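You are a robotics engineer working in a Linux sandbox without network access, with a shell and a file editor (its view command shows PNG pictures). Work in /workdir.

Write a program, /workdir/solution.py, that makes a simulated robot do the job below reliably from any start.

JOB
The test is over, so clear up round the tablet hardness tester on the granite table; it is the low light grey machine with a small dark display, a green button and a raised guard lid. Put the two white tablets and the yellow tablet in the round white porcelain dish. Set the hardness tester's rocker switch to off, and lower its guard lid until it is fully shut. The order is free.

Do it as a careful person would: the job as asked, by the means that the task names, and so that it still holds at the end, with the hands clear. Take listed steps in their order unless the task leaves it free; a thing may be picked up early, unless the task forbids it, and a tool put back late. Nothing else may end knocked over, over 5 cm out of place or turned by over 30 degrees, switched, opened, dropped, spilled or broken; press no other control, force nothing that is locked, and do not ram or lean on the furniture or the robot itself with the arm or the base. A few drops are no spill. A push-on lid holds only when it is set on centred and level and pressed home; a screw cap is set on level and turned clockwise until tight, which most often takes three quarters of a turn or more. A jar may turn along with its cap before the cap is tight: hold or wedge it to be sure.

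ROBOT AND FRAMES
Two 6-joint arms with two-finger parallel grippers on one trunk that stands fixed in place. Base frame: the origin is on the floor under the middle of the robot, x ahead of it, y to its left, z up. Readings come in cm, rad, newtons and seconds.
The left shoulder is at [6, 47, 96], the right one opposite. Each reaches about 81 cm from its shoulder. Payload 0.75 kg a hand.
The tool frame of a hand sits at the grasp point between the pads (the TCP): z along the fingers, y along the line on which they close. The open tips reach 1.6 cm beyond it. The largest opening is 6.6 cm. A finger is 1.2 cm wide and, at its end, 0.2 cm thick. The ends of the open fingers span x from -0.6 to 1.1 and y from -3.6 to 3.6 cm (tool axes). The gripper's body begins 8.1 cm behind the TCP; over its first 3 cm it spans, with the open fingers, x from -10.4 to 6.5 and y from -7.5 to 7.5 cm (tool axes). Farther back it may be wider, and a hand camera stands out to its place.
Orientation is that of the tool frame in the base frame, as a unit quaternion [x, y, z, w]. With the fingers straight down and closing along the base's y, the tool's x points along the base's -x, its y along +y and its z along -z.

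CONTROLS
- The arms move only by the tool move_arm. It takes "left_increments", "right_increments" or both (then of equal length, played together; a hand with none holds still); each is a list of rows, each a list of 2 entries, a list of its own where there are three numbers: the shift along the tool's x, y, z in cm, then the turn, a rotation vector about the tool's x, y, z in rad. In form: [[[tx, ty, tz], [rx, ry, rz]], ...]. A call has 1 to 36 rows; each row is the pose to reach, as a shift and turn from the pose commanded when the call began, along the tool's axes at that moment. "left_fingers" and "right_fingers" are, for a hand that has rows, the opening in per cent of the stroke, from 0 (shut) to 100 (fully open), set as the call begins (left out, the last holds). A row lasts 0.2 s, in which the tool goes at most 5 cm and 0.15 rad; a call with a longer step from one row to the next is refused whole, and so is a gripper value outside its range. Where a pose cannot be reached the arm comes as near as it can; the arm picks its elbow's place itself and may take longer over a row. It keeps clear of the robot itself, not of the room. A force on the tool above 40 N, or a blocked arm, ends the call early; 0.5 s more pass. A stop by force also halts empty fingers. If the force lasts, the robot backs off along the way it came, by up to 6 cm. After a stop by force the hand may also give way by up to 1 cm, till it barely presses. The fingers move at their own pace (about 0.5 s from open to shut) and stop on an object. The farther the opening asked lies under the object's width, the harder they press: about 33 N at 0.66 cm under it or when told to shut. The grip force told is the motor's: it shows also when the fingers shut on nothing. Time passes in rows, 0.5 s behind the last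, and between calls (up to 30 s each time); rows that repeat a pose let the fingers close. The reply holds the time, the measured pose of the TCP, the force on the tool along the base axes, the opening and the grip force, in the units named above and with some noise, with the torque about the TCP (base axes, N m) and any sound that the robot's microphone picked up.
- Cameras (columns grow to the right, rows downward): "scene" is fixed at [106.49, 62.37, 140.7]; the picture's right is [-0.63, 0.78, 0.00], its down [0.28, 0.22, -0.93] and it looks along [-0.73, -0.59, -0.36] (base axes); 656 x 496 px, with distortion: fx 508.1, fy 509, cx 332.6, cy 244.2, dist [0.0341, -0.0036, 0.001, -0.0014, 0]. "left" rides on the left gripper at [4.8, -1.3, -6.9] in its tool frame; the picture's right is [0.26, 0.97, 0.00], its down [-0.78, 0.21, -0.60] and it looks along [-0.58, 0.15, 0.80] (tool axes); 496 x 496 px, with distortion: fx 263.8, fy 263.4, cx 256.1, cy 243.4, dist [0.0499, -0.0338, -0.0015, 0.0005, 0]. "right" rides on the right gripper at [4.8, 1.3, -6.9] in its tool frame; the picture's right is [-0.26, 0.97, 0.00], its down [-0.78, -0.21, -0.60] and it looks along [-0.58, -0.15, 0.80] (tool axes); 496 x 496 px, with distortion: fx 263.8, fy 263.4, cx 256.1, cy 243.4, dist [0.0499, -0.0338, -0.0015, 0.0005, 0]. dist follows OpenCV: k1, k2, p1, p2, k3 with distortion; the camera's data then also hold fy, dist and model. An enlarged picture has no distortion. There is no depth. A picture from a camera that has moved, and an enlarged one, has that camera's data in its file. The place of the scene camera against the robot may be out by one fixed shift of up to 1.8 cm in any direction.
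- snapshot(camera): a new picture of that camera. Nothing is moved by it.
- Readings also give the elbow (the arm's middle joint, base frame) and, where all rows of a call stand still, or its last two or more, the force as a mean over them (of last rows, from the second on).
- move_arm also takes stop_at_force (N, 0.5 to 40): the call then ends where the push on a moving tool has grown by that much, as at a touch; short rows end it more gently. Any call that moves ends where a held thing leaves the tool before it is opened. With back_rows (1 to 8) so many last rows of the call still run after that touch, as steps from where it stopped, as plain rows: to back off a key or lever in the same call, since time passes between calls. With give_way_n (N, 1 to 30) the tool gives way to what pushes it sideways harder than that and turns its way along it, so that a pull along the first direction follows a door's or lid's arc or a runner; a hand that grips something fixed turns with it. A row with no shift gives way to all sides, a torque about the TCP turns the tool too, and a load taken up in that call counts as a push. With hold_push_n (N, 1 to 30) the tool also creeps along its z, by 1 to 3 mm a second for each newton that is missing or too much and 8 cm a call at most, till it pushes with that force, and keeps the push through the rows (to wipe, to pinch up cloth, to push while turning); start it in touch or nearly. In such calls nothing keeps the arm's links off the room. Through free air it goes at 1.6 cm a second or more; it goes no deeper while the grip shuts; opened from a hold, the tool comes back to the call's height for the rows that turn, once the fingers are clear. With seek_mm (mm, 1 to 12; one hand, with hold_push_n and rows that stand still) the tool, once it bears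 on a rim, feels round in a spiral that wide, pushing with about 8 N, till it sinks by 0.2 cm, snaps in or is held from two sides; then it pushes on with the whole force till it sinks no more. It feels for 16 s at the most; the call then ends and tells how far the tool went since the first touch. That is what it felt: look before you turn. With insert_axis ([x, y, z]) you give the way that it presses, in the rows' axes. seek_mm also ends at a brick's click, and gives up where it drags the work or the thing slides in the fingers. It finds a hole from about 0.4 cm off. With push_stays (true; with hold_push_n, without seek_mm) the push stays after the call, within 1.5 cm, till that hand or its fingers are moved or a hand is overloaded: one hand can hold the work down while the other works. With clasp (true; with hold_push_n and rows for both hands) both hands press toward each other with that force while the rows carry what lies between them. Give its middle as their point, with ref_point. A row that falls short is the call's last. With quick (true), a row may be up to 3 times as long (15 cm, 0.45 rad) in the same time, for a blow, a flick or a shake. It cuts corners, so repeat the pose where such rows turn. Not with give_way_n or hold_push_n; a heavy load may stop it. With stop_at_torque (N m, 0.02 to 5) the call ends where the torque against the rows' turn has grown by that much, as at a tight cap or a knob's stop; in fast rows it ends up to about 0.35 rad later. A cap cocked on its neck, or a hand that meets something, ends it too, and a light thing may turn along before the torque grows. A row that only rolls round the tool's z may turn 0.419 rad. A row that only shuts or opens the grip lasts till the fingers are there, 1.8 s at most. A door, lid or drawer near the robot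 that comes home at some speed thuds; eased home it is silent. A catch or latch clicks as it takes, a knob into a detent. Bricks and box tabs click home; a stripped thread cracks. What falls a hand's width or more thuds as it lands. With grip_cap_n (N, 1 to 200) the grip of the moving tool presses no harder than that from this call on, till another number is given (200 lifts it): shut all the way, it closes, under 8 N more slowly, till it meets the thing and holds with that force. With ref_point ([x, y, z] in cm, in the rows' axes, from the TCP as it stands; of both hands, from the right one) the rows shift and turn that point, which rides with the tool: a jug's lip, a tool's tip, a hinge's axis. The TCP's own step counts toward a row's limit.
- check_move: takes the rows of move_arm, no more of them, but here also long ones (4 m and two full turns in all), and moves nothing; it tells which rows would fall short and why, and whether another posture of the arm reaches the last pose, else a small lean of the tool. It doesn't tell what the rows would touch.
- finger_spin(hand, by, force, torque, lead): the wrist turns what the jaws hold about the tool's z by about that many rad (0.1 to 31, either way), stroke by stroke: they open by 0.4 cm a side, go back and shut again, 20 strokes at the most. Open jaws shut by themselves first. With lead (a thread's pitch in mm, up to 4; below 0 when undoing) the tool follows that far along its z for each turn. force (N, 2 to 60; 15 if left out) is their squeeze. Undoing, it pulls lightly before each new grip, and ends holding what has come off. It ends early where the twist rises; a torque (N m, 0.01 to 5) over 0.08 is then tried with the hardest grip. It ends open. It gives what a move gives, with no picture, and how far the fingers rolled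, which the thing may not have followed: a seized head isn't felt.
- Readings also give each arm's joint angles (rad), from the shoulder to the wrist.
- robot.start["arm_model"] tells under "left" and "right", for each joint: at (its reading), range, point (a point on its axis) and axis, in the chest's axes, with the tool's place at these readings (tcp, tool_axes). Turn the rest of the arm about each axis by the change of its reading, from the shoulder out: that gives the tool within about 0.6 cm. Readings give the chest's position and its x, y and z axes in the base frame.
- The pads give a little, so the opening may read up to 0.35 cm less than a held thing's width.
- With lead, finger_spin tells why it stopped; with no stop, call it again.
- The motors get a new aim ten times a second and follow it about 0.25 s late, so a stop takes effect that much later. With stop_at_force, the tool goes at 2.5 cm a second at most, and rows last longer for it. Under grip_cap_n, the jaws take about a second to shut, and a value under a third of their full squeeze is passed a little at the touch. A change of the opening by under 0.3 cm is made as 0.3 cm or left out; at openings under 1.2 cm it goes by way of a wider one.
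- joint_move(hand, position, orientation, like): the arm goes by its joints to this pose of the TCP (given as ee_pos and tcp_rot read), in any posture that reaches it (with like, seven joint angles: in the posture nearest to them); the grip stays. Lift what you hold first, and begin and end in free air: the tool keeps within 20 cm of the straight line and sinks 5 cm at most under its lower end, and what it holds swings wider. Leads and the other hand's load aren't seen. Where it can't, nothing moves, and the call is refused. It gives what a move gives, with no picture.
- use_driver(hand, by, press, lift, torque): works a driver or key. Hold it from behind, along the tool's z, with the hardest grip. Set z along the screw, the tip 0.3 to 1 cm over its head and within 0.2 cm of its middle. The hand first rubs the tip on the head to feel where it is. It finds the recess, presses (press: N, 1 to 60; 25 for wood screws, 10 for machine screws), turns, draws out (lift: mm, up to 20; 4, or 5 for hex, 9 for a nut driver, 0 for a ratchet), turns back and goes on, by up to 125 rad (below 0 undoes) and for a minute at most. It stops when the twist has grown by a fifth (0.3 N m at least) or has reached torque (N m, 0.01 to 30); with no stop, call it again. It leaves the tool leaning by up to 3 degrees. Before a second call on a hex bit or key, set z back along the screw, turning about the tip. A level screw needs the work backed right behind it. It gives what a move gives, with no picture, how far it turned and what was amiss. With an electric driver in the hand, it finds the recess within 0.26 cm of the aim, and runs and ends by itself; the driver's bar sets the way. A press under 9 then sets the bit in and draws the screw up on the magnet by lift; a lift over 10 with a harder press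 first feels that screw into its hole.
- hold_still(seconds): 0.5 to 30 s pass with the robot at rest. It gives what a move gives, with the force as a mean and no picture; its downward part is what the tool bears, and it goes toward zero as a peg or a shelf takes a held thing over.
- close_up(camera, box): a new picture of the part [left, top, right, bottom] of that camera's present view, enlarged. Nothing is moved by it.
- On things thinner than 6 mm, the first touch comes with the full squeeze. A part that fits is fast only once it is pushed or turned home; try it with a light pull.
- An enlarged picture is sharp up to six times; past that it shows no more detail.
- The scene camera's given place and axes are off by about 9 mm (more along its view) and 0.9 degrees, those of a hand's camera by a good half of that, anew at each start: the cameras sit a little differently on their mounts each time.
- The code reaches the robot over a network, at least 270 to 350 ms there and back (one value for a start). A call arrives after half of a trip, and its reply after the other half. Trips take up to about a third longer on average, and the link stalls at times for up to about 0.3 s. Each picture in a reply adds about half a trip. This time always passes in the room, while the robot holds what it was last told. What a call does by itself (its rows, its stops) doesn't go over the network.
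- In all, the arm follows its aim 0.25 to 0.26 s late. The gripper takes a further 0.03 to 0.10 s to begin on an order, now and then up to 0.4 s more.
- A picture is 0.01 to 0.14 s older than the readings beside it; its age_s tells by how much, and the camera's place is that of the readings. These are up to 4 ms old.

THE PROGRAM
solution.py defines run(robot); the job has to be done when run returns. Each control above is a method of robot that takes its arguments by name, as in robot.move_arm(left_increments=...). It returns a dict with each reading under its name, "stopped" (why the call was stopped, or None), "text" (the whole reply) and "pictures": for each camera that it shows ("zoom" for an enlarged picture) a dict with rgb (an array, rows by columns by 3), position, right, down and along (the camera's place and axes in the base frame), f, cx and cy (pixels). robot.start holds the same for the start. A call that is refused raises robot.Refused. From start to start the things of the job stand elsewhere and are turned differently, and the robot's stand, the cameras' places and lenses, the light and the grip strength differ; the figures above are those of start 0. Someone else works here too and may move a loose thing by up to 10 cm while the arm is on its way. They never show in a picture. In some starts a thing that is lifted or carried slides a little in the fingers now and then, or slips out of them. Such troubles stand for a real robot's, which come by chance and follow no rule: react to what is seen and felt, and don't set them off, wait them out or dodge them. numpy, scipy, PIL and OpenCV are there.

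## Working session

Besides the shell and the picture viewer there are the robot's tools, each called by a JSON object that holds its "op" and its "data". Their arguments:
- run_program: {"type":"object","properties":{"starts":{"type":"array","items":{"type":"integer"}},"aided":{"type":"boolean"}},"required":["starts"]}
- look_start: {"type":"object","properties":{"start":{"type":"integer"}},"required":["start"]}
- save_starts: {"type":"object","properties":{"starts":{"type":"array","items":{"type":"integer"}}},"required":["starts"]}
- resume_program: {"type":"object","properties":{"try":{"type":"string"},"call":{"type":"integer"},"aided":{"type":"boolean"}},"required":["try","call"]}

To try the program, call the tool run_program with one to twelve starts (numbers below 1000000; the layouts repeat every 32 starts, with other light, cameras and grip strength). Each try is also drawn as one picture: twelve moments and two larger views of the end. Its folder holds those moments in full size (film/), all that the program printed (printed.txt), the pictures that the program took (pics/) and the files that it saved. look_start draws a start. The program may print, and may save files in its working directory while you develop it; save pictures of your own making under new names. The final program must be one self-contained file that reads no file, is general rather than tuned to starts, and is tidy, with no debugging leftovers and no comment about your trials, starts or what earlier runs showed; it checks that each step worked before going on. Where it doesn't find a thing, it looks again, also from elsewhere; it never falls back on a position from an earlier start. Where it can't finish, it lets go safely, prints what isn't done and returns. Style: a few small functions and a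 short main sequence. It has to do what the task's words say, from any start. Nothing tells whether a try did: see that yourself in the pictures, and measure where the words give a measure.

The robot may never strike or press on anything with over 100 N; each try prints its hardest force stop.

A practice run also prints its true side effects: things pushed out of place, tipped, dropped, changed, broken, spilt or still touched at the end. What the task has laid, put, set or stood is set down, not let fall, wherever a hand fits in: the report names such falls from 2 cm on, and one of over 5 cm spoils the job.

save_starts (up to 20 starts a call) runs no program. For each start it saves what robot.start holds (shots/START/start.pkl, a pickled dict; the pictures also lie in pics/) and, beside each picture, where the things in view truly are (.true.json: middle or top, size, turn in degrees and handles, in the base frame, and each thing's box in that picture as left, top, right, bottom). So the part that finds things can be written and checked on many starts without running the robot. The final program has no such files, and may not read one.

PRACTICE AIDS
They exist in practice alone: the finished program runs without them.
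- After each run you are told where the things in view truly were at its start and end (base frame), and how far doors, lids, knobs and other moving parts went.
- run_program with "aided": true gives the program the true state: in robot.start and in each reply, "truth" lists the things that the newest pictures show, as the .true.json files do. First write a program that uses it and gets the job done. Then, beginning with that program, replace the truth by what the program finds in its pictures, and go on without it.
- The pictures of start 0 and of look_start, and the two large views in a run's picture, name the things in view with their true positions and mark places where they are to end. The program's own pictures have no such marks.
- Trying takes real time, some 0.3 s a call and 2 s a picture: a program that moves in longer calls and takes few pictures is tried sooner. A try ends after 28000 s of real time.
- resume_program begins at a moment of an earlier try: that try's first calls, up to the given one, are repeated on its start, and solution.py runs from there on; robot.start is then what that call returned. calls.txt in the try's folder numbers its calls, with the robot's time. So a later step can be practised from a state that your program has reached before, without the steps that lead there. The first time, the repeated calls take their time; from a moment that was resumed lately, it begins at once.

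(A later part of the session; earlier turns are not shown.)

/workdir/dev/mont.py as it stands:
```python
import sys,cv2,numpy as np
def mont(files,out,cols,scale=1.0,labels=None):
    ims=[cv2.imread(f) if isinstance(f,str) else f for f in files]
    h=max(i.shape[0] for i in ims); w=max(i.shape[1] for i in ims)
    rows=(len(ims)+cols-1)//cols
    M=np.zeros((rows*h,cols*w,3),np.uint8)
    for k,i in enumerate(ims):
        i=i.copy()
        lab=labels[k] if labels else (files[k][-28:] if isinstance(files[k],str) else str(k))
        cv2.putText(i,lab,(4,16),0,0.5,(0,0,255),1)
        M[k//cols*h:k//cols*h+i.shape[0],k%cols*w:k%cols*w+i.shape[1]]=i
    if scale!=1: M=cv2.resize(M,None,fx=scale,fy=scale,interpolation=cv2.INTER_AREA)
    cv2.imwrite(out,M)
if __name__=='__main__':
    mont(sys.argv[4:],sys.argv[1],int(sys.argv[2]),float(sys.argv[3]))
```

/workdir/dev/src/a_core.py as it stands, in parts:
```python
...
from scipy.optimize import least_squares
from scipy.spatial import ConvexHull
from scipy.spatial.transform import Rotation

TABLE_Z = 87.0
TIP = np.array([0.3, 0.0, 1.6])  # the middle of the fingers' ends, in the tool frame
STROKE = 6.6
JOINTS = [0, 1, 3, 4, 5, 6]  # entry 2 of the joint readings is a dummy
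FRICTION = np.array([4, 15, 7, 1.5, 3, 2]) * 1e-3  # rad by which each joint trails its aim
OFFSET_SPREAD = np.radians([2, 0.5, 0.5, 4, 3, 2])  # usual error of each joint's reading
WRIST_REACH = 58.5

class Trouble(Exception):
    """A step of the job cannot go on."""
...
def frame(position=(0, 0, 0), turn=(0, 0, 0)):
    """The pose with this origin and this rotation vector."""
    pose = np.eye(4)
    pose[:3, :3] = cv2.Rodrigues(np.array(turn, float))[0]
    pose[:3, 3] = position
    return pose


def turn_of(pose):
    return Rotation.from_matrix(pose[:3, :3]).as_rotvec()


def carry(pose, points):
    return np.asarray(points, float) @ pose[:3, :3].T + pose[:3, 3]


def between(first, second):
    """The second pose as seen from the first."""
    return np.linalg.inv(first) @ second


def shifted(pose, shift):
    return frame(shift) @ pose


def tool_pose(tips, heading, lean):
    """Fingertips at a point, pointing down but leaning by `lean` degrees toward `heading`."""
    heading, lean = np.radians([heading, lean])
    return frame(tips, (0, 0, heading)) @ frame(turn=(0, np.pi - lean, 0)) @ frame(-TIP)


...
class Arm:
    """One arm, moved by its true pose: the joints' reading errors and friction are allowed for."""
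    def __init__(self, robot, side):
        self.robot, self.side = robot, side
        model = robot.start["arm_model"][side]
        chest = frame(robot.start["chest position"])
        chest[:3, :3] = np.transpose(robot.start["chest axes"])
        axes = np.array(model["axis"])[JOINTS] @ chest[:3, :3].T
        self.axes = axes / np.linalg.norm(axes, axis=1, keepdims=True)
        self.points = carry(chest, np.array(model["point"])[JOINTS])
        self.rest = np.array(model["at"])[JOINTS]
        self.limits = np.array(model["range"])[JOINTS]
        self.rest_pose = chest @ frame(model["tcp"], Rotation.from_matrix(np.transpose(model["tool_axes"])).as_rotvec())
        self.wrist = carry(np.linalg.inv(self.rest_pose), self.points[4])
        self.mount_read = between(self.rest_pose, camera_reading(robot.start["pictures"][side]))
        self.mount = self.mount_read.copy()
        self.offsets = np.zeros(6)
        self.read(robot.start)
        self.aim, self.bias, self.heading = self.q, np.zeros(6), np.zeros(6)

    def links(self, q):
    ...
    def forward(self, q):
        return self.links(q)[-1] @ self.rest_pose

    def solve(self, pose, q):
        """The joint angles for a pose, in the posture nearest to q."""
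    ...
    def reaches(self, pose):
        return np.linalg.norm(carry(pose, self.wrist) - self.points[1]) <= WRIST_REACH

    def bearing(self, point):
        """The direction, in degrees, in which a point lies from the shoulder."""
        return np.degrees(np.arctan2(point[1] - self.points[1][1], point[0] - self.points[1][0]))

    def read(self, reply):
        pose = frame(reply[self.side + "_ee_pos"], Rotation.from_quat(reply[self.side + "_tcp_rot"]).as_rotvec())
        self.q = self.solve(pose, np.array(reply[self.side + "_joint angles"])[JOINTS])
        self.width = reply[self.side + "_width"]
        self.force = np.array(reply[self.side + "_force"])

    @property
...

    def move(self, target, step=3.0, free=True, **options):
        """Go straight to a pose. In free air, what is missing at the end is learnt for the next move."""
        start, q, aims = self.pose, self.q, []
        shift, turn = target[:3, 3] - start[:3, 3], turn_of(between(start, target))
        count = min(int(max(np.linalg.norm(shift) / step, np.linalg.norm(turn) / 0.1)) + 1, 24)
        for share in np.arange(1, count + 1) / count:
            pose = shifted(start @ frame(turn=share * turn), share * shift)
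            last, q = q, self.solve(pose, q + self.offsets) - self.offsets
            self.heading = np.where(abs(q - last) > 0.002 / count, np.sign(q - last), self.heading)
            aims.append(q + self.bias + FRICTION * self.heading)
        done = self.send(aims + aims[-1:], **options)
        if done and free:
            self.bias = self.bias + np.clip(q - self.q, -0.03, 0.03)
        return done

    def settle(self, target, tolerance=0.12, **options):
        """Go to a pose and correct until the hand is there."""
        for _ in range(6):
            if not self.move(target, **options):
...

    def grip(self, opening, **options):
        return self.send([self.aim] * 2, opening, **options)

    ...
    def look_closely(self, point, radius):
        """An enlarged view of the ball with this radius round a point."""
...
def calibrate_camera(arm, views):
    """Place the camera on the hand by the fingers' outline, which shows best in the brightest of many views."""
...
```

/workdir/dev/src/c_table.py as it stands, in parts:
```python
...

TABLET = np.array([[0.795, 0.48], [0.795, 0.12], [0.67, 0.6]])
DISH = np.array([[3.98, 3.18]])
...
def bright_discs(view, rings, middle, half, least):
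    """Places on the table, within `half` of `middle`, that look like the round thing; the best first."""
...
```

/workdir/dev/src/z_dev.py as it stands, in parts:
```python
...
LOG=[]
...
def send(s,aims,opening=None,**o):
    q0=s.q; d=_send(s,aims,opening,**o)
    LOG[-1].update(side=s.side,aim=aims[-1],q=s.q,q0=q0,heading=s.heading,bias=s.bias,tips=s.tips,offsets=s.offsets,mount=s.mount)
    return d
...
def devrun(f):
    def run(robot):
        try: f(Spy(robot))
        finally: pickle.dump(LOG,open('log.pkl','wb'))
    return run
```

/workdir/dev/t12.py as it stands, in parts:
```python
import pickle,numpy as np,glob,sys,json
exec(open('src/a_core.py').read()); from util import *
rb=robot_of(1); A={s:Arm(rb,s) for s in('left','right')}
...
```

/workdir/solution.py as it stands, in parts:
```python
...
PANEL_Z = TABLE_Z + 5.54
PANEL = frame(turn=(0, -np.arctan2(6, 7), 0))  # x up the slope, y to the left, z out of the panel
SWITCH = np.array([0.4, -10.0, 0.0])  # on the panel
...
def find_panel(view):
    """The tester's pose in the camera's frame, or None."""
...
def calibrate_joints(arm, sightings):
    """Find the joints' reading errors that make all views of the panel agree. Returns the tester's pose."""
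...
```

View /workdir/dev/m0.png

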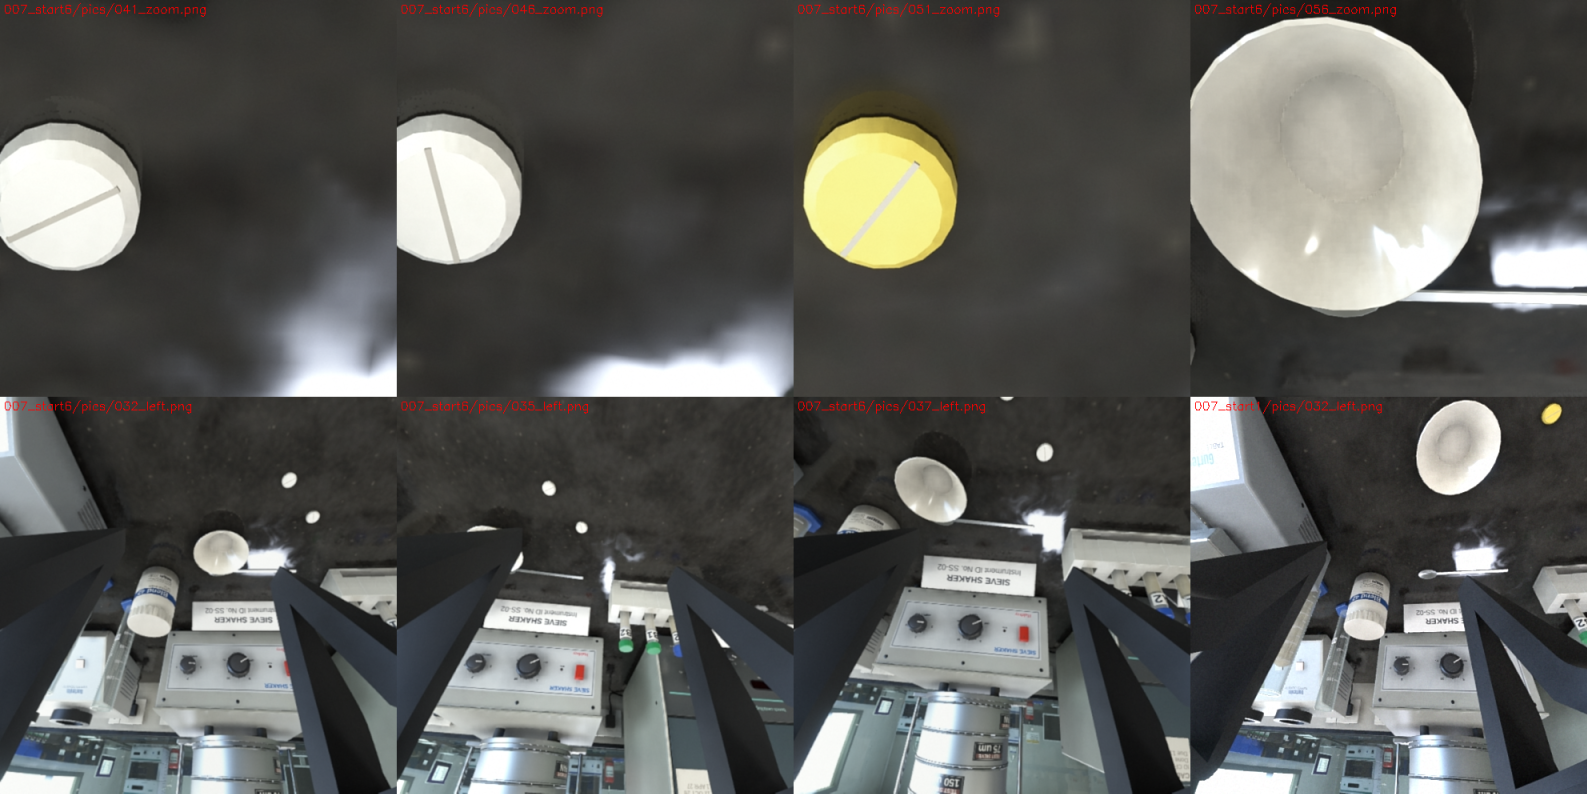

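```bash
cd /workdir/dev; python3 - <<'E'
s=open('src/a_core.py').read()
s=s.replace("from scipy.spatial import ConvexHull\n","")
s=s.replace("WRIST_REACH = 58.5","WRIST_REACH = 57.5")
s=s.replace("""FRICTION = np.array([4, 15, 7, 1.5, 3, 2]) * 1e-3  # rad by which each joint trails its aim
""","""FRICTION = np.array([2.5, 5, 7, 1.5, 3, 2]) * 1e-3  # rad by which each joint trails its aim
SAG = np.array([0, 0.68, 0, 0, 0, 0]) * 1e-3  # rad by which it gives way, per cm that the wrist stands out
""")
s=s.replace("""        self.limits = np.array(model["range"])[JOINTS]
""","")
s=s.replace("""        self.read(robot.start)
        self.aim, self.bias, self.heading = self.q, np.zeros(6), np.zeros(6)
""","""        self.sounds = ""
        self.read(robot.start)
        self.home = self.pose
        self.forget_aim()
""")
s=s.replace("""    def bearing(self""",'''    def pointing(self, point, heading, lean, back=0.0):
        """A pose with the fingers pointing at a point from `back` cm away, leaning more if the reach needs it."""
        poses = [tool_pose(point, heading, more) @ frame((0, 0, -back)) for more in np.arange(lean, 70, 2)]
        for pose in filter(self.reaches, poses):
            return pose
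        raise Trouble(f"{np.round(point)} is out of the {self.side} arm's reach")

    def bearing(self''')
s=s.replace("""        self.force = np.array(reply[self.side + "_force"])
""",'''        self.sounds += str(reply.get("heard", ""))

    def forget_aim(self):
        """At the start and after a stop, the pose that the robot commands is known only roughly."""
        self.aim, self.aim_known, self.bias, self.heading = self.q, False, np.zeros(6), np.zeros(6)

    def renew_aim(self):
        """Command the present aim outright. For free air only."""
        pose, like = self.forward(self.aim), np.insert(self.aim, 2, 0)
        self.read(self.robot.joint_move(hand=self.side, position=pose[:3, 3].tolist(), like=like.tolist(),
                                        orientation=Rotation.from_matrix(pose[:3, :3]).as_quat().tolist()))
        self.aim_known = True

    def lag(self, q):
        """How far the joints will trail their aims at q, on their present heading."""
        out = np.linalg.norm((carry(self.forward(q), self.wrist) - self.points[1])[:2])
        return self.bias + FRICTION * self.heading + SAG * out * (0.55 * self.heading - 1)
''')
s=s.replace("""            self.aim, self.bias, self.heading = self.q, np.zeros(6), np.zeros(6)
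            return False""","""            self.forget_aim()
            return False""")
a=s.index("    def move(self"); b=s.index("    def grip(self")
s=s[:a]+'''    def move(self, target, step=3.0, free=True, **options):
        """Go straight to a pose. In free air, what is missing at the end is learnt for the next move."""
        if free and not self.aim_known:
            self.renew_aim()
        start, q, aims = self.pose, self.q, []
        shift, turn = target[:3, 3] - start[:3, 3], turn_of(between(start, target))
        count = min(int(max(np.linalg.norm(shift) / step, np.linalg.norm(turn) / 0.085)) + 2, 26)
        for share in np.sin(np.arange(1, count + 1) / count * np.pi / 2):
            pose = shifted(start @ frame(turn=share * turn), share * shift)
            last, q = q, self.solve(pose, q + self.offsets) - self.offsets
            self.heading = np.where(abs(q - last) > 0.002 / count, np.sign(q - last), self.heading)
            aims.append(q + self.lag(q))
        done = self.send(aims + aims[-1:], **options)
        if done and free:
            self.bias = self.bias + np.clip(q - self.q, -0.02, 0.02)
        return done

'''+s[b:]
open('src/a_core.py','w').write(s)
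s=open('src/c_table.py').read()
s=s.replace("TABLET = np.array([[0.795, 0.48], [0.795, 0.12], [0.67, 0.6]])","TABLET = np.array([[0.8, 0.48], [0.8, 0.12], [0.675, 0.6]])")
open('src/c_table.py','w').write(s)
s=open('src/z_dev.py').read()
s=s.replace("LOG[-1].update(side=s.side,aim=aims[-1]","s.force=np.array(LOG[-1]['reply'][s.side+'_force']); LOG[-1].update(side=s.side,aim=aims[-1]")
s+='''
_move=Arm.move
def move(s,target,step=3.0,free=True,**o):
    d=_move(s,target,step,free,**o)
    import sys as _s
    LOG[-1].update(free=free,target=target,err=s.tips-carry(target,TIP),who=_s._getframe(1).f_code.co_name+':%d'%_s._getframe(1).f_lineno)
    return d
Arm.move=move
_measure=measure
def measure(view,rings,place,least,slack):
    r=_measure(view,rings,place,least,slack)
    LOG[view.n-1].setdefault('meas',[]).append((len(rings),place,r,measure.met)); return r
run=devrun(run)
'''
open('src/z_dev.py','w').write(s)
E
cat > src/d_job.py <<'E'
# ---------------------------------------------------------------- work at the tester (right arm)
# Looks are (fingertips, heading, lean); all but SEARCH are in the tester's frame.

SEARCH = [((36, -22, 114), 15, 30), ((36, -34, 114), 5, 30), ((34, -12, 114), 30, 30), ((32, -24, 118), 20, 15),
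          ((36, -46, 114), -5, 30)]
PANEL_LOOKS = {
    "right": [((-11, -4, 11), 15, 0), ((-9, -3, 9), 30, 25), ((-12, -3, 7), 10, 10), ((-12, -5, 13), 20, 15),
              ((-9, -1, 6), 0, 25), ((-9, -6, 8), 35, 35), ((-10, 2, 8), 10, 25)],
    "left": [((-13, 16, 12), -50, 30), ((-12, 12, 9), -50, 15), ((-15, 11, 10), -40, 25), ((-7, 11, 6), -35, 35),
             ((-9, 9, 7), -30, 35), ((-8, 14, 8), -45, 35), ((-10, 6, 8), -20, 40)]}
HINGE = np.array([16.23, 0, 7.46])
LID_FRONT = HINGE + (-11.4, -4.8, 0.8)  # on top of the shut lid, beside its handle


def at_tester(arm, tester, tips, heading, lean):
    return arm.pointing(carry(tester, tips), heading + np.degrees(turn_of(tester)[2]), lean)


def find_tester(arm):
    """The tester's rough pose."""
    for look in SEARCH:
        arm.move(arm.pointing(*look))
        view = arm.look()
        model = find_panel(view)
        if model is not None:
            pose = view.pose @ model
            return frame((*pose[:2, 3], PANEL_Z), (0, 0, turn_of(pose)[2]))
    raise Trouble("the hardness tester was not found")


def calibrate(arm, tester):
    """Look at the panel from several sides, to calibrate the arm and its camera. Returns the tester's pose."""
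    views, sightings = [], []
    for look in PANEL_LOOKS[arm.side]:
        arm.move(at_tester(arm, tester, *look))
        views.append(arm.look())
        model = find_panel(views[-1])
        if model is not None:
            sightings.append((views[-1], model))
        if len(views) >= 4 and calibrate_camera(arm, views) and len(sightings) >= 3:
            break
    if len(sightings) < 2:
        raise Trouble(f"the {arm.side} camera does not see the tester's panel")
    return calibrate_joints(arm, sightings)


def press_till_click(arm, touch, way):
    """From the pose of first touch, press the shut fingers along `way`, harder each time, until it clicks."""
    clear, near = shifted(touch, -4 * way), shifted(touch, -way)
    for depth in (1.0, 1.6, 2.2, 3.0):
        if "click" in arm.sounds:
            break
        for _ in range(3):
            arm.move(clear, opening=0)
            arm.move(near, step=1)
            if np.linalg.norm(np.cross(arm.tips - carry(near, TIP), way)) < 0.2:
                break
        arm.move(shifted(touch, depth * way), step=0.4, free=False)
        arm.move(clear, step=1.5, free=False)
    return "click" in arm.sounds


def switch_off(arm, tester):
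    """Press the rocker's lower end, the one without the mark."""
    arm.sounds = ""
    touch = at_tester(arm, tester, carry(PANEL, SWITCH + (-1.3, 0, 0.95)), 0, 43)
    return press_till_click(arm, touch, -(tester @ PANEL)[:3, 2])


def shut_lid(arm, tester):
    """Come round behind the raised lid, lead it down along its arc, and press it home into its catch."""
    def on_lid(angle):
        tips, share = carry(frame(HINGE, (0, np.radians(angle), 0)), (-8.5, -4, 0.2)), min(angle / 60, 1)
        return at_tester(arm, tester, tips, 50 + 10 * share, 35 + 25 * share)

    arm.sounds = ""
    for _ in range(2):
        arm.move(at_tester(arm, tester, (-3, -18, 21), 45, 50), opening=0)
        arm.move(on_lid(85) @ frame((0, 0, -6)))
        led = arm.move(on_lid(85)) and all(arm.move(on_lid(angle), step=0.6, free=False) for angle in (68, 52, 36, 20, 8))
        arm.move(arm.pose @ frame((0, 0, -5)), free=False)
        if led and press_till_click(arm, at_tester(arm, tester, LID_FRONT, 40, 28), np.array([0, 0, -1])):
            return True
    return False


# ---------------------------------------------------------------- work on the table (left arm)

OPENING = 3.6
CARRY_HEIGHT = 4.5  # of the fingertips over the table: just over the dish's rim
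DISH_FLOOR = 0.4
SLOTS = np.array([[0.95, 0, 0], [-0.4, 0.8, 0], [-0.4, -0.8, 0]])  # in the dish; x is the hand's heading
# In the tester's frame: the points looked at in a survey, and boxes round what stands on the table for good.
SURVEY = [(3, 24), (3, 47), (16, 47), (16, 24)]
FIXTURES = np.array([[(-4.5, -14, -9), (19.5, 14, 4)], [(3, -14, -9), (19.5, 9, 11.5)],
                     [(22, -99, -9), (99, 99, 7.5)], [(22, -99, -9), (99, 11, 16)]])


class Table:
    """What the left arm knows of the table: the tester's pose and the feet of the dish and of the loose tablets."""

    def __init__(self, tester):
        self.tester, self.dish, self.tablets = tester, None, []

    def spot(self, x, y):
        return carry(self.tester, (x, y, TABLE_Z - PANEL_Z))

    def clearance(self, pose, opening, tablets=()):
        """The least gap between the hand at a pose and the things round it."""
        fingers = [TIP + (x * (0.5 + 0.23 * up), y * (opening / 2 + 0.13 + 0.36 * up), -up)
                   for up, x, y in product(np.arange(0, 7, 0.35), (-1, 0, 1), (-1, 1))]
        camera, body = product((3, 7.8), (-4, 1), [-5.6]), product((-10.4, -2, 6.5), (-7.5, 0, 7.5), [-8.1])
        points = carry(pose, [*fingers, *camera, *body])
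        local = carry(np.linalg.inv(self.tester), points)
        gaps = [np.maximum(low - local, local - high).max(axis=1) for low, high in FIXTURES]
        height = points[:, 2] - TABLE_Z
        gaps += [np.maximum(distance(points, tablet) - 0.8, height - 0.6) for tablet in tablets]
        wall = np.interp(height, (DISH_FLOOR, 1.5, 3.2), (2.0, 3.1, 3.9))
        return np.min(gaps + [np.maximum(abs(distance(points, self.dish) - wall), height - 3.2)])


def distance(first, second):
    return np.linalg.norm(np.subtract(first, second)[..., :2], axis=-1)


def look_for(arm, rings, place, least, slack):
    """The foot of the round thing near a place, from an enlarged view; None if it is not there."""
    radius, height = rings[0]
    view = arm.look_closely(place + (0, 0, height), radius + 2)
    for found in bright_discs(view, rings, place, (2.5, 2.5), 0.75 * least)[:2]:
        foot = measure(view, rings, found, least, slack)
        if foot is not None:
            return foot
    return None


def note_things(arm, table):
    """Enter what the present view shows of the dish and of tablets outside it."""
    view, middle, half = arm.look(), table.spot(10, 41), (15.5, 29)
    for place in bright_discs(view, DISH, middle, half, 0.6)[:1]:
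        if measure(view, DISH, place, 0.7, 0.02) is not None:
            foot = look_for(arm, DISH, place, 0.7, 0.1)
            table.dish = table.dish if foot is None else foot
    for place in bright_discs(view, TABLET, middle, half, 0.75)[:6]:
        known = any(distance(place, tablet) < 1.5 for tablet in table.tablets)
        if not known and measure(view, TABLET, place, 0.85, 0.02) is not None:
            foot = look_for(arm, TABLET, place, 0.85, 1)
            if foot is not None and (table.dish is None or distance(foot, table.dish) > 2.6):
                table.tablets.append(foot)


def survey(arm, table, wanted, swerve):
    """Look over the table until the dish and so many tablets are found. `swerve` turns the line of sight."""
    table.dish, table.tablets = None, []
    spots = [table.spot(*spot) for spot in SURVEY]
    for spot in spots:
        arm.move(arm.pointing(spot, arm.bearing(spot) + swerve, 2, back=20))
        note_things(arm, table)
        if table.dish is not None and len(table.tablets) >= wanted:
            break


def posture(arm, table, point, opening, swerve=0):
    """The heading and lean, as upright as the reach allows, with which the hand has room at a point."""
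    best, bearing = (np.inf, bearing_default := 0, 0), arm.bearing(point)
    for turn, lean in product(range(-70, 71, 10), range(9, 58, 3)):
        pose, cost = tool_pose(point, bearing + turn, lean), lean + 0.15 * abs(turn - swerve)
        if cost < best[0] and arm.reaches(pose) and arm.reaches(shifted(pose, (0, 0, TABLE_Z + CARRY_HEIGHT - point[2]))):
            room = table.clearance(pose, opening, table.tablets)
            best = min(best, (cost + 60 * max(0.7 - room, 0), bearing + turn, lean))
    if best[0] > 120:
        raise Trouble(f"the hand cannot get to {np.round(point)}")
    return best[1:]


def grasp_pose(foot, heading, lean):
    """The pose in which the pads cover the side of a tablet and the fingers' lowest corner meets the table."""
    behind = np.clip(0.6 - 0.016 * lean, 0.1, 0.5)
    return tool_pose(carry(frame(foot, (0, 0, np.radians(heading))), (-behind, 0, 0)), heading, lean) @ frame((-0.5, 0, 0))


def holds_tablet(arm):
    return 1.15 < arm.width < 1.8


def rise(arm, height=CARRY_HEIGHT, **options):
    """Lift the fingertips straight up to a height over the table."""
    arm.move(shifted(arm.pose, (0, 0, max(TABLE_Z + height - arm.tips[2], 0))), step=1.2, free=False, **options)


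def pick_up(arm, table, foot, swerve):
    """Take the tablet that was seen at `foot`. Returns whether the hand holds it."""
    heading, lean = posture(arm, table, foot + (0, 0, 0.2), OPENING, swerve)
    arm.move(grasp_pose(foot, heading, lean) @ frame((0, 0, -5.5 / np.cos(np.radians(lean)))), opening=OPENING)
    for height in (1.5, 0.05):
        foot = look_for(arm, TABLET, foot, 0.65, 1)
        if foot is None:
            break
        arm.move(shifted(grasp_pose(foot, heading, lean), (0, 0, height)), step=height and 0.8, free=height > 1)
    else:
        arm.grip(0, grip_cap_n=12)
    rise(arm)
    return foot is not None and holds_tablet(arm)


def put_in_dish(arm, table, slot):
    """Carry the held tablet over the dish and set it in. Returns whether it was let go there."""
    for swerve in (0, 0, 25, -25):
        if table.dish is None:
            survey(arm, table, 0, swerve)
            continue
        heading, lean = posture(arm, table, table.dish + (0, 0, 1.5), 2.2)
        arm.move(grasp_pose(table.dish + (0, 0, CARRY_HEIGHT), heading, lean), step=1.5)
        if not holds_tablet(arm):
            return False
        expected, table.dish = table.dish, look_for(arm, DISH, table.dish, 0.35, 0.02)
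        if table.dish is None:
            continue
        place = carry(frame(table.dish, (0, 0, np.radians(heading))), slot)
        arm.move(grasp_pose(place + (0, 0, CARRY_HEIGHT - 0.5), heading, lean), step=0.8)
        for gap in np.arange(0.3, 1.3, 0.15):
            pose = grasp_pose(place + (0, 0, DISH_FLOOR + gap), heading, lean)
            if table.clearance(pose, 2.2) > 0.3:
                break
        arm.move(pose, step=0.7, free=False)
        held = holds_tablet(arm)
        arm.grip(2.2)
        rise(arm, 5.5)
        return held
    raise Trouble("the dish was not found")


def clear_tablets(arm, tester):
    """Put the tablets in the dish until three are in and a survey shows none left. Returns how many are missing."""
    table, placed = Table(tester), 0
    for swerve in (0, 0, 25, -25, 0, 25, -25, 0):
        survey(arm, table, 3 - placed or 1, swerve)
        if placed >= 3 and not table.tablets:
            return 0
        while table.tablets and table.dish is not None:
            foot = table.tablets.pop(0)
            if pick_up(arm, table, foot, swerve):
                placed += put_in_dish(arm, table, SLOTS[placed % 3])
    return max(3 - placed, len(table.tablets))


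def run(robot):
    left, right = Arm(robot, "left"), Arm(robot, "right")
    tester = calibrate(right, find_tester(right))
    print("switch", switch_off(right, tester))
    print("lid", shut_lid(right, tester))
    right.move(at_tester(right, tester, (-12, -8, 20), 30, 25))
    right.move(right.home, opening=STROKE)
    left.move(tool_pose((33, 22, 114), -35, 20))
    tester = calibrate(left, tester)
    left.move(at_tester(left, tester, (-10, 24, 16), -35, 20))
    print("missing", clear_tablets(left, tester))
    left.move(left.home)
E
cat > build.sh <<'E'
cd /workdir/dev
if [ "$1" = final ]; then F="a_core b_tester c_table d_job"; else F="a_core b_tester c_table d_job z_dev"; fi
python3 - $F <<'P'
import sys
open('../solution.py','w').write('\n\n\n'.join(open(f'src/{f}.py').read().strip('\n') for f in sys.argv[1:])+'\n')
P
python3 -c "import ast;ast.parse(open('/workdir/solution.py').read())"
E
sed -i 's/(np.inf, bearing_default := 0, 0)/(np.inf, 0, 0)/' src/d_job.py; sh build.sh; python3 - <<'E'
import pickle,numpy as np
st=pickle.load(open('/workdir/shots/0/start.pkl','rb')); print(st['arm_model']['left']['range'])
E
cat > show.py <<'E'
import pickle,sys,numpy as np
np.set_printoptions(suppress=True, precision=2, linewidth=200)
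L=pickle.load(open(f'/workdir/runs/{sys.argv[1]}/log.pkl','rb')); a=int(sys.argv[2]) if len(sys.argv)>2 else 0; b=int(sys.argv[3]) if len(sys.argv)>3 else 9999
for l in L:
    if not a<=l['n']<=b: continue
    r=l['reply']
    if l['call']=='move_arm':
        s=l['side']; print(l['n'],l.get('who','grip'),l['tips'],'err',l.get('err'),'F',np.round(r[s+'_force']).astype(int),'w',r[s+'_width'],r['stopped'] or '',r.get('heard',''))
    elif l['call'] in('snapshot','close_up'):
        print(l['n'],l['call'],*['%s%s m%.2f'%('TD'[k==1],x if x is not None else '-%s'%p[:2],m) for k,p,x,m in l.get('meas',[])])
    else: print(l['n'],l['call'],r['stopped'])
E
```

```text
[[-3.05433, 3.05433], [-1.81514, 1.22173], [0.0, 0.0], [0.03491, 3.10669], [-3.05433, 3.05433], [-1.8326, 2.19911], [-3.05433, 3.05433]]
```

{"op": "run_program", "data": {"starts": [1,0]}}

```text
start 1: the program ran to its end; ended at 177 s after 100 calls; force stops 0; side effects: none; picture: runs/010_start1/film.png
truly, at the start (base frame, cm): tablet middle [45.9, 37.5, 87.3], turned -65.0 degrees; evaporating dish middle [52.8, 26.9, 88.6], turned -95.0 degrees; tablet middle [54.7, 46.1, 87.3], turned -167.0 degrees; tablet middle [51.3, 36.0, 87.3], turned 116.0 degrees; hardness tester power switch middle [47.6, -15.0, 93.0], turned to 7.0 degrees (shut -7.0, open 7.0); hardness tester guard lid middle [59.4, -3.9, 107.1], turned to 59.7 degrees (shut 0.0, open 100.0)
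truly, at the end (base frame, cm): tablet middle [52.4, 26.5, 87.7], turned -73.0 degrees; evaporating dish middle [53.1, 26.8, 88.6], turned -103.0 degrees; tablet middle [53.2, 27.9, 87.7], turned 171.0 degrees; tablet middle [53.9, 26.4, 87.7], turned 101.0 degrees; hardness tester power switch middle [47.6, -15.0, 93.0], turned to -7.0 degrees (shut -7.0, open 7.0); hardness tester guard lid middle [55.4, -3.9, 99.8], turned to -0.0 degrees (shut 0.0, open 100.0)
truly, parts that move: hardness tester power switch turns from -7 (shut) to 7 (open) degrees: 7 at the start, -7 to 7 on the way, -7 at the end; hardness tester guard lid turns from 0 (shut) to 100 (open) degrees: 59.7 at the start, -0 to 59.7 on the way, -0 at the end; hardness tester jaw slides from 0 (shut) to 40 (open) mm: 0 at the start, 0 to 0 on the way, 0 at the end; hardness tester test button slides from 0 (shut) to 2 (open) mm: -0 at the start, -0 to -0 on the way, -0 at the end; sieve shaker power switch turns from -7 (shut) to 7 (open) degrees: -7 at the start, -7 to -7 on the way, -7 at the end; blue pedestal top drawer slides from 0 (shut) to 400 (open) mm: 0 at the start, 0 to 0 on the way, 0 at the end; centrifuge speed knob turns from 0 (shut) to 210 (open) degrees: 0 at the start, 0 to 0 on the way, 0 at the end; blue pedestal second drawer slides from 0 (shut) to 400 (open) mm: 0 at the start, 0 to 0 on the way, 0 at the end
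   #14 None ['heard: click'] ['heard']
switch True
   #27 None ['heard: click'] ['heard']
lid True
missing 0

start 0: the program ran to its end; ended at 183 s after 101 calls; force stops 0; side effects: none; picture: runs/010_start0/film.png
truly, at the start (base frame, cm): tablet middle [63.3, 21.5, 87.3], turned 173.0 degrees; evaporating dish middle [61.0, 8.0, 88.6], turned -78.0 degrees; tablet middle [51.6, 24.2, 87.3], turned -111.0 degrees; tablet middle [52.9, 30.5, 87.3], turned 100.0 degrees; hardness tester power switch middle [52.6, -30.0, 93.0], turned to 7.0 degrees (shut -7.0, open 7.0); hardness tester guard lid middle [64.4, -18.9, 107.1], turned to 59.7 degrees (shut 0.0, open 100.0); hardness tester test button middle [52.5, -25.5, 92.8], slid to -0.0 (shut 0.0, open 0.2); hardness tester jaw middle [62.0, -21.8, 96.8], slid to 0.0 (shut 0.0, open 4.0)
truly, at the end (base frame, cm): tablet middle [61.2, 8.5, 87.7], turned 157.0 degrees; evaporating dish middle [60.3, 8.7, 88.6], turned -82.0 degrees; tablet middle [60.2, 9.8, 87.7], turned -118.0 degrees; tablet middle [59.5, 8.3, 87.7], turned 83.0 degrees; hardness tester power switch middle [52.6, -30.0, 93.0], turned to -7.0 degrees (shut -7.0, open 7.0); hardness tester guard lid middle [60.4, -18.9, 99.8], turned to -0.0 degrees (shut 0.0, open 100.0)
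truly, parts that move: hardness tester power switch turns from -7 (shut) to 7 (open) degrees: 7 at the start, -7 to 7 on the way, -7 at the end; hardness tester guard lid turns from 0 (shut) to 100 (open) degrees: 59.7 at the start, -0 to 59.7 on the way, -0 at the end; hardness tester test button slides from 0 (shut) to 2 (open) mm: -0 at the start, -0 to -0 on the way, -0 at the end; hardness tester jaw slides from 0 (shut) to 40 (open) mm: 0 at the start, 0 to 0 on the way, 0 at the end; sieve shaker power switch turns from -7 (shut) to 7 (open) degrees: -7 at the start, -7 to -7 on the way, -7 at the end; sieve shaker timer knob turns from 0 (shut) to 240 (open) degrees: 0 at the start, 0 to 0 on the way, 0 at the end; blue pedestal top drawer slides from 0 (shut) to 400 (open) mm: 0 at the start, 0 to 0 on the way, 0 at the end; blue pedestal second drawer slides from 0 (shut) to 400 (open) mm: 0 at the start, 0 to 0 on the way, 0 at the end
   #16 None ['heard: click'] ['heard']
switch True
   #29 None ['heard: click'] ['heard']
lid True
missing 0
```

```bash
cd /workdir/dev; python3 show.py 010_start0; ls ../runs/010_start0/pics/*.png | xargs -n1 basename | tr '\n' ' '
```

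```text
1 joint_move None
2 find_tester:466 [ 35.82 -22.08 113.97] err [-0.18 -0.08 -0.03] F [-6 -9 -8] w 6.6  
3 snapshot
4 calibrate:479 [ 40.2  -25.02 103.47] err [ 0.1  -0.01 -0.07] F [-13  -8  -7] w 6.6  
5 snapshot
6 calibrate:479 [ 41.96 -24.19 101.55] err [-0.17 -0.13  0.01] F [14  8  3] w 6.6  
7 snapshot
8 calibrate:479 [ 39.2  -23.93  99.54] err [0.08 0.07 0.  ] F [-11 -10  -5] w 6.6  
9 snapshot
10 calibrate:479 [ 39.06 -26.2  105.47] err [-0.02 -0.2  -0.07] F [ 1  1 -8] w 6.6  
11 snapshot
12 press_till_click:498 [ 49.45 -30.27  95.53] err [ 0.06  0.02 -0.18] F [-1  1  6] w 0.0  
13 press_till_click:499 [ 51.45 -30.23  93.6 ] err [0.1  0.08 0.16] F [-11  -5   2] w 0.0  
14 press_till_click:498 [ 49.44 -30.23  95.9 ] err [0.05 0.06 0.18] F [13  7 -3] w 0.0  
15 press_till_click:499 [ 51.32 -30.38  93.28] err [-0.02 -0.07 -0.16] F [-12  -5   2] w 0.0  
16 press_till_click:502 [ 52.33 -30.18  92.29] err [-0.32  0.14  0.38] F [-27  -6  13] w 0.0  click
17 press_till_click:503 [ 49.34 -30.26  95.64] err [-0.05  0.03 -0.08] F [13  6 -5] w 0.0  
18 shut_lid:522 [ 50.01 -38.22 113.33] err [-0.21  0.07 -0.21] F [-12   3  -7] w 0.0  
19 shut_lid:523 [ 66.45 -29.35 110.71] err [ 0.23 -0.08 -0.02] F [-21   1  -6] w 0.0  
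20 shut_lid:524 [ 68.93 -24.48 108.63] err [-0.11 -0.    0.15] F [-24  -3  -5] w 0.0  
21 <genexpr>:524 [ 66.67 -24.57 108.09] err [ 0.09 -0.11  0.13] F [28  2  4] w 0.0  
22 <genexpr>:524 [ 64.45 -24.35 107.01] err [-0.06  0.08  0.19] F [25  2  4] w 0.0  
23 <genexpr>:524 [ 62.77 -24.29 105.33] err [-0.06  0.13  0.17] F [23  3  3] w 0.0  
24 <genexpr>:524 [ 61.44 -24.37 103.22] err [-0.23  0.03  0.12] F [23  5  3] w 0.0  
25 <genexpr>:524 [ 61.18 -24.3  101.4 ] err [-0.02  0.1   0.01] F [-12  -3  -1] w 0.0  
26 shut_lid:525 [ 59.01 -26.65 105.43] err [-0.22  0.08  0.12] F [22  5  4] w 0.0  
27 press_till_click:498 [ 58.05 -25.09 104.55] err [-0.12  0.08 -0.25] F [-20  -6  -8] w 0.0  
28 press_till_click:499 [ 58.15 -25.08 102.27] err [-0.03  0.09  0.47] F [20  8  6] w 0.0  
29 press_till_click:502 [ 58.25 -25.11 100.61] err [0.07 0.06 0.81] F [ 4  1 18] w 0.0  click
30 press_till_click:503 [ 58.22 -25.23 104.26] err [ 0.04 -0.05 -0.54] F [-17  -6  -7] w 0.0  
31 run:696 [ 41.56 -28.35 112.36] err [ 0.24 -0.14 -0.18] F [13  6  7] w 0.0  
32 run:697 [ 29.63 -46.77 114.45] err [-0.08  0.2   0.16] F [ 4  1 -7] w 6.58  
33 joint_move None
34 run:698 [ 32.92  22.14 114.03] err [-0.08  0.14  0.03] F [-6  7 -6] w 6.6  
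35 calibrate:479 [ 40.69  -4.08 104.51] err [ 0.14  0.13 -0.03] F [-14  22 -10] w 6.6  
36 snapshot
37 calibrate:479 [ 41.38  -8.22 101.44] err [-0.13 -0.01 -0.1 ] F [ 3 -3  6] w 6.6  
38 snapshot
39 calibrate:479 [ 38.18  -9.3  103.01] err [-0.32 -0.12  0.47] F [ 2 -3 -7] w 6.6  
40 snapshot
41 calibrate:479 [46.57 -9.3  98.11] err [ 0.07 -0.03 -0.43] F [-5  8  1] w 6.6  
42 snapshot
43 run:700 [ 42.94   3.82 108.82] err [-0.08  0.05  0.28] F [ 1 -1 -9] w 6.6  
44 survey:601 [ 49.53   9.27 104.59] err [ 0.14 -0.09 -0.38] F [-2  1  4] w 6.6  
45 snapshot D[61.21  7.76 87.  ] m1.00
46 close_up D[61.35  7.76 86.92] m1.00
47 survey:601 [ 53.07  28.16 106.84] err [0.   0.23 0.14] F [-23   7 -12] w 6.6  
48 snapshot T[63.8  21.2  86.98] m1.00 T[52.03 23.92 86.99] m1.00 T[53.33 30.26 86.99] m1.00 T-[69.76 31.14] m0.65 T-[70.81 33.54] m0.53
49 close_up T[63.94 21.23 86.79] m1.00
50 close_up T[52.06 23.95 86.92] m1.00
51 close_up T[53.36 30.3  86.95] m1.00
52 pick_up:638 [61.83 22.2  92.58] err [-0.1   0.07  0.09] F [-20   9  -1] w 3.6  
53 close_up T[63.87 21.05 86.95] m1.00
54 pick_up:643 [64.03 20.89 88.51] err [-0.06 -0.07 -0.14] F [-23  11   0] w 3.6  
55 close_up T[63.86 21.02 87.03] m0.97
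56 pick_up:643 [64.06 20.86 87.38] err [-0.01 -0.07  0.09] F [ 5 -2  9] w 3.6  
57 grip [64.22 21.13 87.41] err None F [-19  10   2] w 1.48  
58 rise:632 [64.28 20.87 91.93] err [ 0.07 -0.27  0.43] F [ 0 -1 -8] w 1.48  
59 put_in_dish:657 [61.54  7.35 91.6 ] err [-0.06 -0.24 -0.11] F [-17  13   0] w 1.48  
60 close_up D[61.37  7.57 86.92] m0.78
61 put_in_dish:664 [62.43  6.75 91.29] err [ 0.04 -0.1   0.08] F [-25  16  -3] w 1.48  
62 put_in_dish:669 [62.49  7.17 88.11] err [0.1  0.32 0.04] F [-5  2  4] w 1.48  
63 grip [62.48  7.18 88.03] err None F [-11   7   2] w 2.18  
64 rise:632 [62.55  7.49 93.05] err [0.07 0.31 0.55] F [ 17 -12  -2] w 2.18  
65 pick_up:638 [51.32 24.56 92.9 ] err [0.01 0.24 0.39] F [ 19 -10  -1] w 3.58  
66 close_up T[52.11 23.91 86.98] m1.00
67 pick_up:643 [51.9  23.79 88.13] err [-0.24 -0.1  -0.43] F [-2  2  5] w 3.58  
68 close_up T[52.14 23.9  87.04] m1.00
69 pick_up:643 [52.22 23.72 87.29] err [ 0.04 -0.16  0.12] F [ 3 -2  5] w 3.58  
70 grip [52.47 24.21 87.24] err None F [-4  5  3] w 1.49  
71 rise:632 [52.49 24.07 91.89] err [ 0.02 -0.14  0.39] F [ 1  0 -8] w 1.46  
72 put_in_dish:657 [61.77  7.46 91.75] err [0.15 0.06 0.04] F [-22  17  -2] w 1.46  
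73 close_up D[61.35  7.9  86.9 ] m0.85
74 put_in_dish:664 [61.72  8.67 91.51] err [-0.03  0.06  0.32] F [ 17 -13  -2] w 1.48  
75 put_in_dish:669 [61.52  8.58 88.6 ] err [-0.22 -0.03 -0.19] F [-1  0  6] w 1.48  
76 grip [61.5   8.58 88.56] err None F [ 2 -2  1] w 2.18  
77 rise:632 [61.48  8.54 92.46] err [-0.02 -0.04 -0.04] F [ 1 -1 -8] w 2.18  
78 pick_up:638 [52.6  30.65 92.48] err [ 0.03  0.07 -0.05] F [18 -8 -2] w 3.58  
79 close_up T[53.41 30.19 87.  ] m1.00
80 pick_up:643 [53.39 30.18 88.32] err [-0.06 -0.   -0.26] F [-4  2  3] w 3.58  
81 close_up T[53.43 30.16 87.08] m1.00
82 pick_up:643 [53.59 30.14 87.38] err [ 0.12 -0.    0.17] F [3 0 6] w 3.58  
83 grip [53.69 30.49 87.26] err None F [0 2 6] w 1.51  
84 rise:632 [53.83 30.5  91.88] err [0.14 0.02 0.38] F [ 1 -1 -8] w 1.51  
85 put_in_dish:657 [61.64  7.68 91.89] err [ 0.04 -0.05  0.19] F [-23  15  -4] w 1.51  
86 close_up D[61.19  8.29 86.91] m0.85
87 put_in_dish:664 [60.87  7.71 91.38] err [0.22 0.01 0.17] F [ 25 -19  -2] w 1.51  
88 put_in_dish:669 [60.42  7.76 88.65] err [-0.23  0.07 -0.15] F [ 3 -2  7] w 1.5  
89 grip [60.46  7.74 88.65] err None F [ 6 -5  2] w 2.2  
90 rise:632 [60.2   7.64 92.48] err [-0.26 -0.11 -0.02] F [ 0  0 -9] w 2.2  
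91 survey:601 [ 49.17   9.32 105.11] err [-0.23 -0.04  0.13] F [ 2  0 -8] w 2.2  
92 snapshot D[60.5   8.44 86.98] m1.00 T-[76.81  7.44] m0.78
93 close_up D[60.66  8.45 86.88] m1.00
94 survey:601 [ 53.1   27.87 106.53] err [ 0.04 -0.06 -0.16] F [-22   8 -11] w 2.2  
95 snapshot D[60.62  8.54 87.02] m1.00 T-[69.46 33.54] m0.65 T-[77.86 27.69] m0.68 T-[77.56 42.39] m0.42
96 close_up D[60.74  8.45 86.91] m1.00
97 survey:601 [ 61.01  29.18 104.51] err [ 0.06  0.   -0.46] F [ 5 -3  7] w 2.2  
98 snapshot T-[72.01 32.64] m0.25 T-[71.56 31.29] m0.45
99 survey:601 [ 58.83  10.67 103.05] err [-0.06  0.21  0.29] F [-16  12  -4] w 2.2  
100 snapshot T-[76.81  7.29] m0.65
101 run:702 [ 29.8   46.91 114.38] err [ 0.1  -0.15  0.14] F [ 3 -2 -6] w 2.2  
000_left.png 000_right.png 000_scene.png 003_right.png 006_right.png 008_right.png 011_right.png 013_right.png 047_left.png 049_left.png 051_left.png 054_left.png 058_left.png 059_zoom.png 061_left.png 062_zoom.png 063_zoom.png 065_zoom.png 067_zoom.png 070_zoom.png 076_zoom.png 084_zoom.png 086_zoom.png 092_zoom.png 100_zoom.png 102_zoom.png 108_zoom.png 116_left.png 117_zoom.png 119_left.png 120_zoom.png 122_left.png 125_left.png 
```

View /workdir/runs/010_start0/film.png

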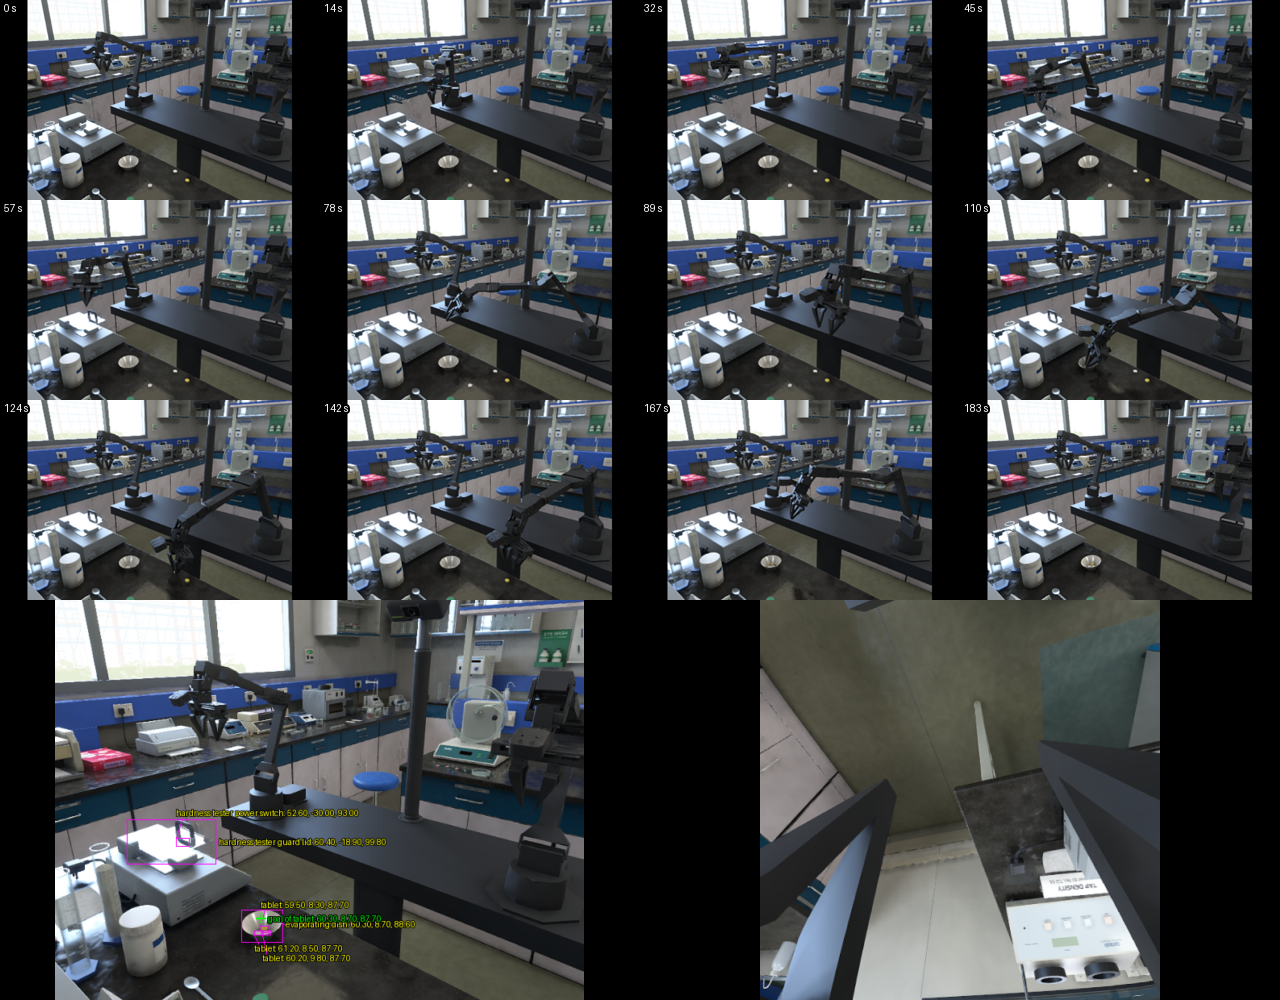

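```bash
cd /workdir; python3 dev/mont.py dev/m0.png 4 0.8 runs/010_start0/pics/{054_left,067_zoom,070_zoom,076_zoom,092_zoom,108_zoom,117_zoom,120_zoom}.png; cd dev; python3 show.py 010_start1 43 92 | grep -v survey
```

```text
43 snapshot D[53.07 26.81 87.07] m1.00 T[51.74 36.1  86.97] m1.00 T-[71.64 22.65] m0.65 T-[72.24 30.75] m0.33
44 close_up D[53.1  26.84 87.08] m1.00
45 close_up T[51.77 36.13 86.92] m1.00
47 snapshot D[52.9  26.66 87.15] m1.00 T[55.   45.89 86.99] m1.00 T[46.05 37.26 87.02] m1.00 T-[66.54 45.45] m0.78
48 close_up D[52.89 26.77 87.28] m0.93
49 close_up T[55.01 45.94 87.02] m1.00
50 close_up T[46.07 37.33 87.21] m1.00
51 pick_up:638 [50.68 36.46 92.54] err [-0.28  0.14  0.05] F [4 0 7] w 3.6  
52 close_up T[51.91 35.88 87.15] m1.00
53 pick_up:643 [52.17 35.84 88.8 ] err [ 0.23 -0.03  0.07] F [-12   3   1] w 3.6  
54 close_up T[51.98 35.9  87.19] m1.00
55 pick_up:643 [52.08 35.89 87.36] err [ 0.07 -0.01  0.04] F [ 2 -1  8] w 3.6  
56 grip [52.03 35.68 87.34] err None F [ 2 -2  8] w 1.49  
57 rise:632 [52.04 35.44 91.7 ] err [ 0.02 -0.24  0.2 ] F [ 0  0 -9] w 1.49  
58 put_in_dish:657 [52.92 26.77 91.79] err [-0.01  0.01 -0.07] F [-18   7  -4] w 1.49  
59 close_up D[53.35 26.8  87.14] m0.60
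60 put_in_dish:664 [54.2  26.43 91.18] err [-0.06  0.02 -0.04] F [-19   8  -4] w 1.49  
61 put_in_dish:669 [54.42 26.48 87.75] err [ 0.16  0.07 -0.17] F [0 0 7] w 1.49  
62 grip [54.4  26.46 87.76] err None F [0 0 5] w 2.18  
63 rise:632 [54.54 26.41 92.93] err [ 0.14 -0.04  0.43] F [-2  0 -9] w 2.18  
64 pick_up:638 [54.32 45.97 92.93] err [0.15 0.01 0.34] F [19 -1  0] w 3.6  
65 close_up T[55.3  46.02 87.14] m1.00
66 pick_up:643 [55.26 46.06 88.49] err [-0.08  0.04 -0.22] F [ 3 -1  6] w 3.6  
67 close_up T[55.37 46.07 87.2 ] m1.00
68 pick_up:643 [55.44 46.07 87.36] err [0.03 0.   0.04] F [ 4  0 11] w 3.58  
69 grip [55.47 46.16 87.35] err None F [ 4  0 11] w 1.49  
70 rise:632 [55.48 46.11 91.75] err [ 0.01 -0.05  0.25] F [-2 -1 -9] w 1.49  
71 put_in_dish:657 [53.41 26.81 91.62] err [ 0.02  0.03 -0.1 ] F [-18   7  -4] w 1.49  
72 close_up D[53.65 26.74 87.15] m0.68
73 put_in_dish:664 [53.6  27.51 91.2 ] err [-0.03 -0.11 -0.03] F [ 4 -2  6] w 1.49  
74 put_in_dish:669 [53.72 27.56 88.33] err [ 0.08 -0.05  0.25] F [ 6 -3  8] w 1.49  
75 grip [53.71 27.57 88.2 ] err None F [-1  0  5] w 2.16  
76 rise:632 [53.75 27.59 92.8 ] err [0.03 0.02 0.3 ] F [-2  0 -8] w 2.18  
77 pick_up:638 [45.52 37.47 93.07] err [ 0.26 -0.06  0.27] F [15 -4  0] w 3.58  
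78 close_up T[46.54 37.41 87.14] m1.00
79 pick_up:643 [46.34 37.42 88.5 ] err [-0.24  0.02 -0.21] F [ 1 -1  5] w 3.58  
80 close_up T[46.63 37.4  87.17] m1.00
81 pick_up:643 [46.7  37.53 87.32] err [0.04 0.13 0.02] F [ 3  0 12] w 3.58  
82 grip [46.6  37.05 87.32] err None F [-4 -3  7] w 1.49  
83 rise:632 [46.64 37.13 91.62] err [0.03 0.07 0.12] F [  0   1 -10] w 1.46  
84 put_in_dish:657 [53.69 26.7  91.7 ] err [ 0.01 -0.02 -0.03] F [-18   9  -4] w 1.46  
85 close_up D[53.66 26.98 87.16] m0.70
86 put_in_dish:664 [53.03 26.43 91.61] err [0.02 0.04 0.38] F [20 -8  1] w 1.46  
87 put_in_dish:669 [53.05 26.38 88.32] err [ 0.05 -0.01  0.24] F [ 0  0 12] w 1.49  
88 grip [53.14 26.39 88.33] err None F [ 2 -1 11] w 2.21  
89 rise:632 [52.98 26.36 92.5 ] err [-0.16 -0.04  0.  ] F [-1  1 -9] w 2.18  
91 snapshot D[53.34 26.77 87.07] m1.00 T-[71.94 26.25] m0.38
92 close_up D[53.39 26.8  87.08] m0.95
```

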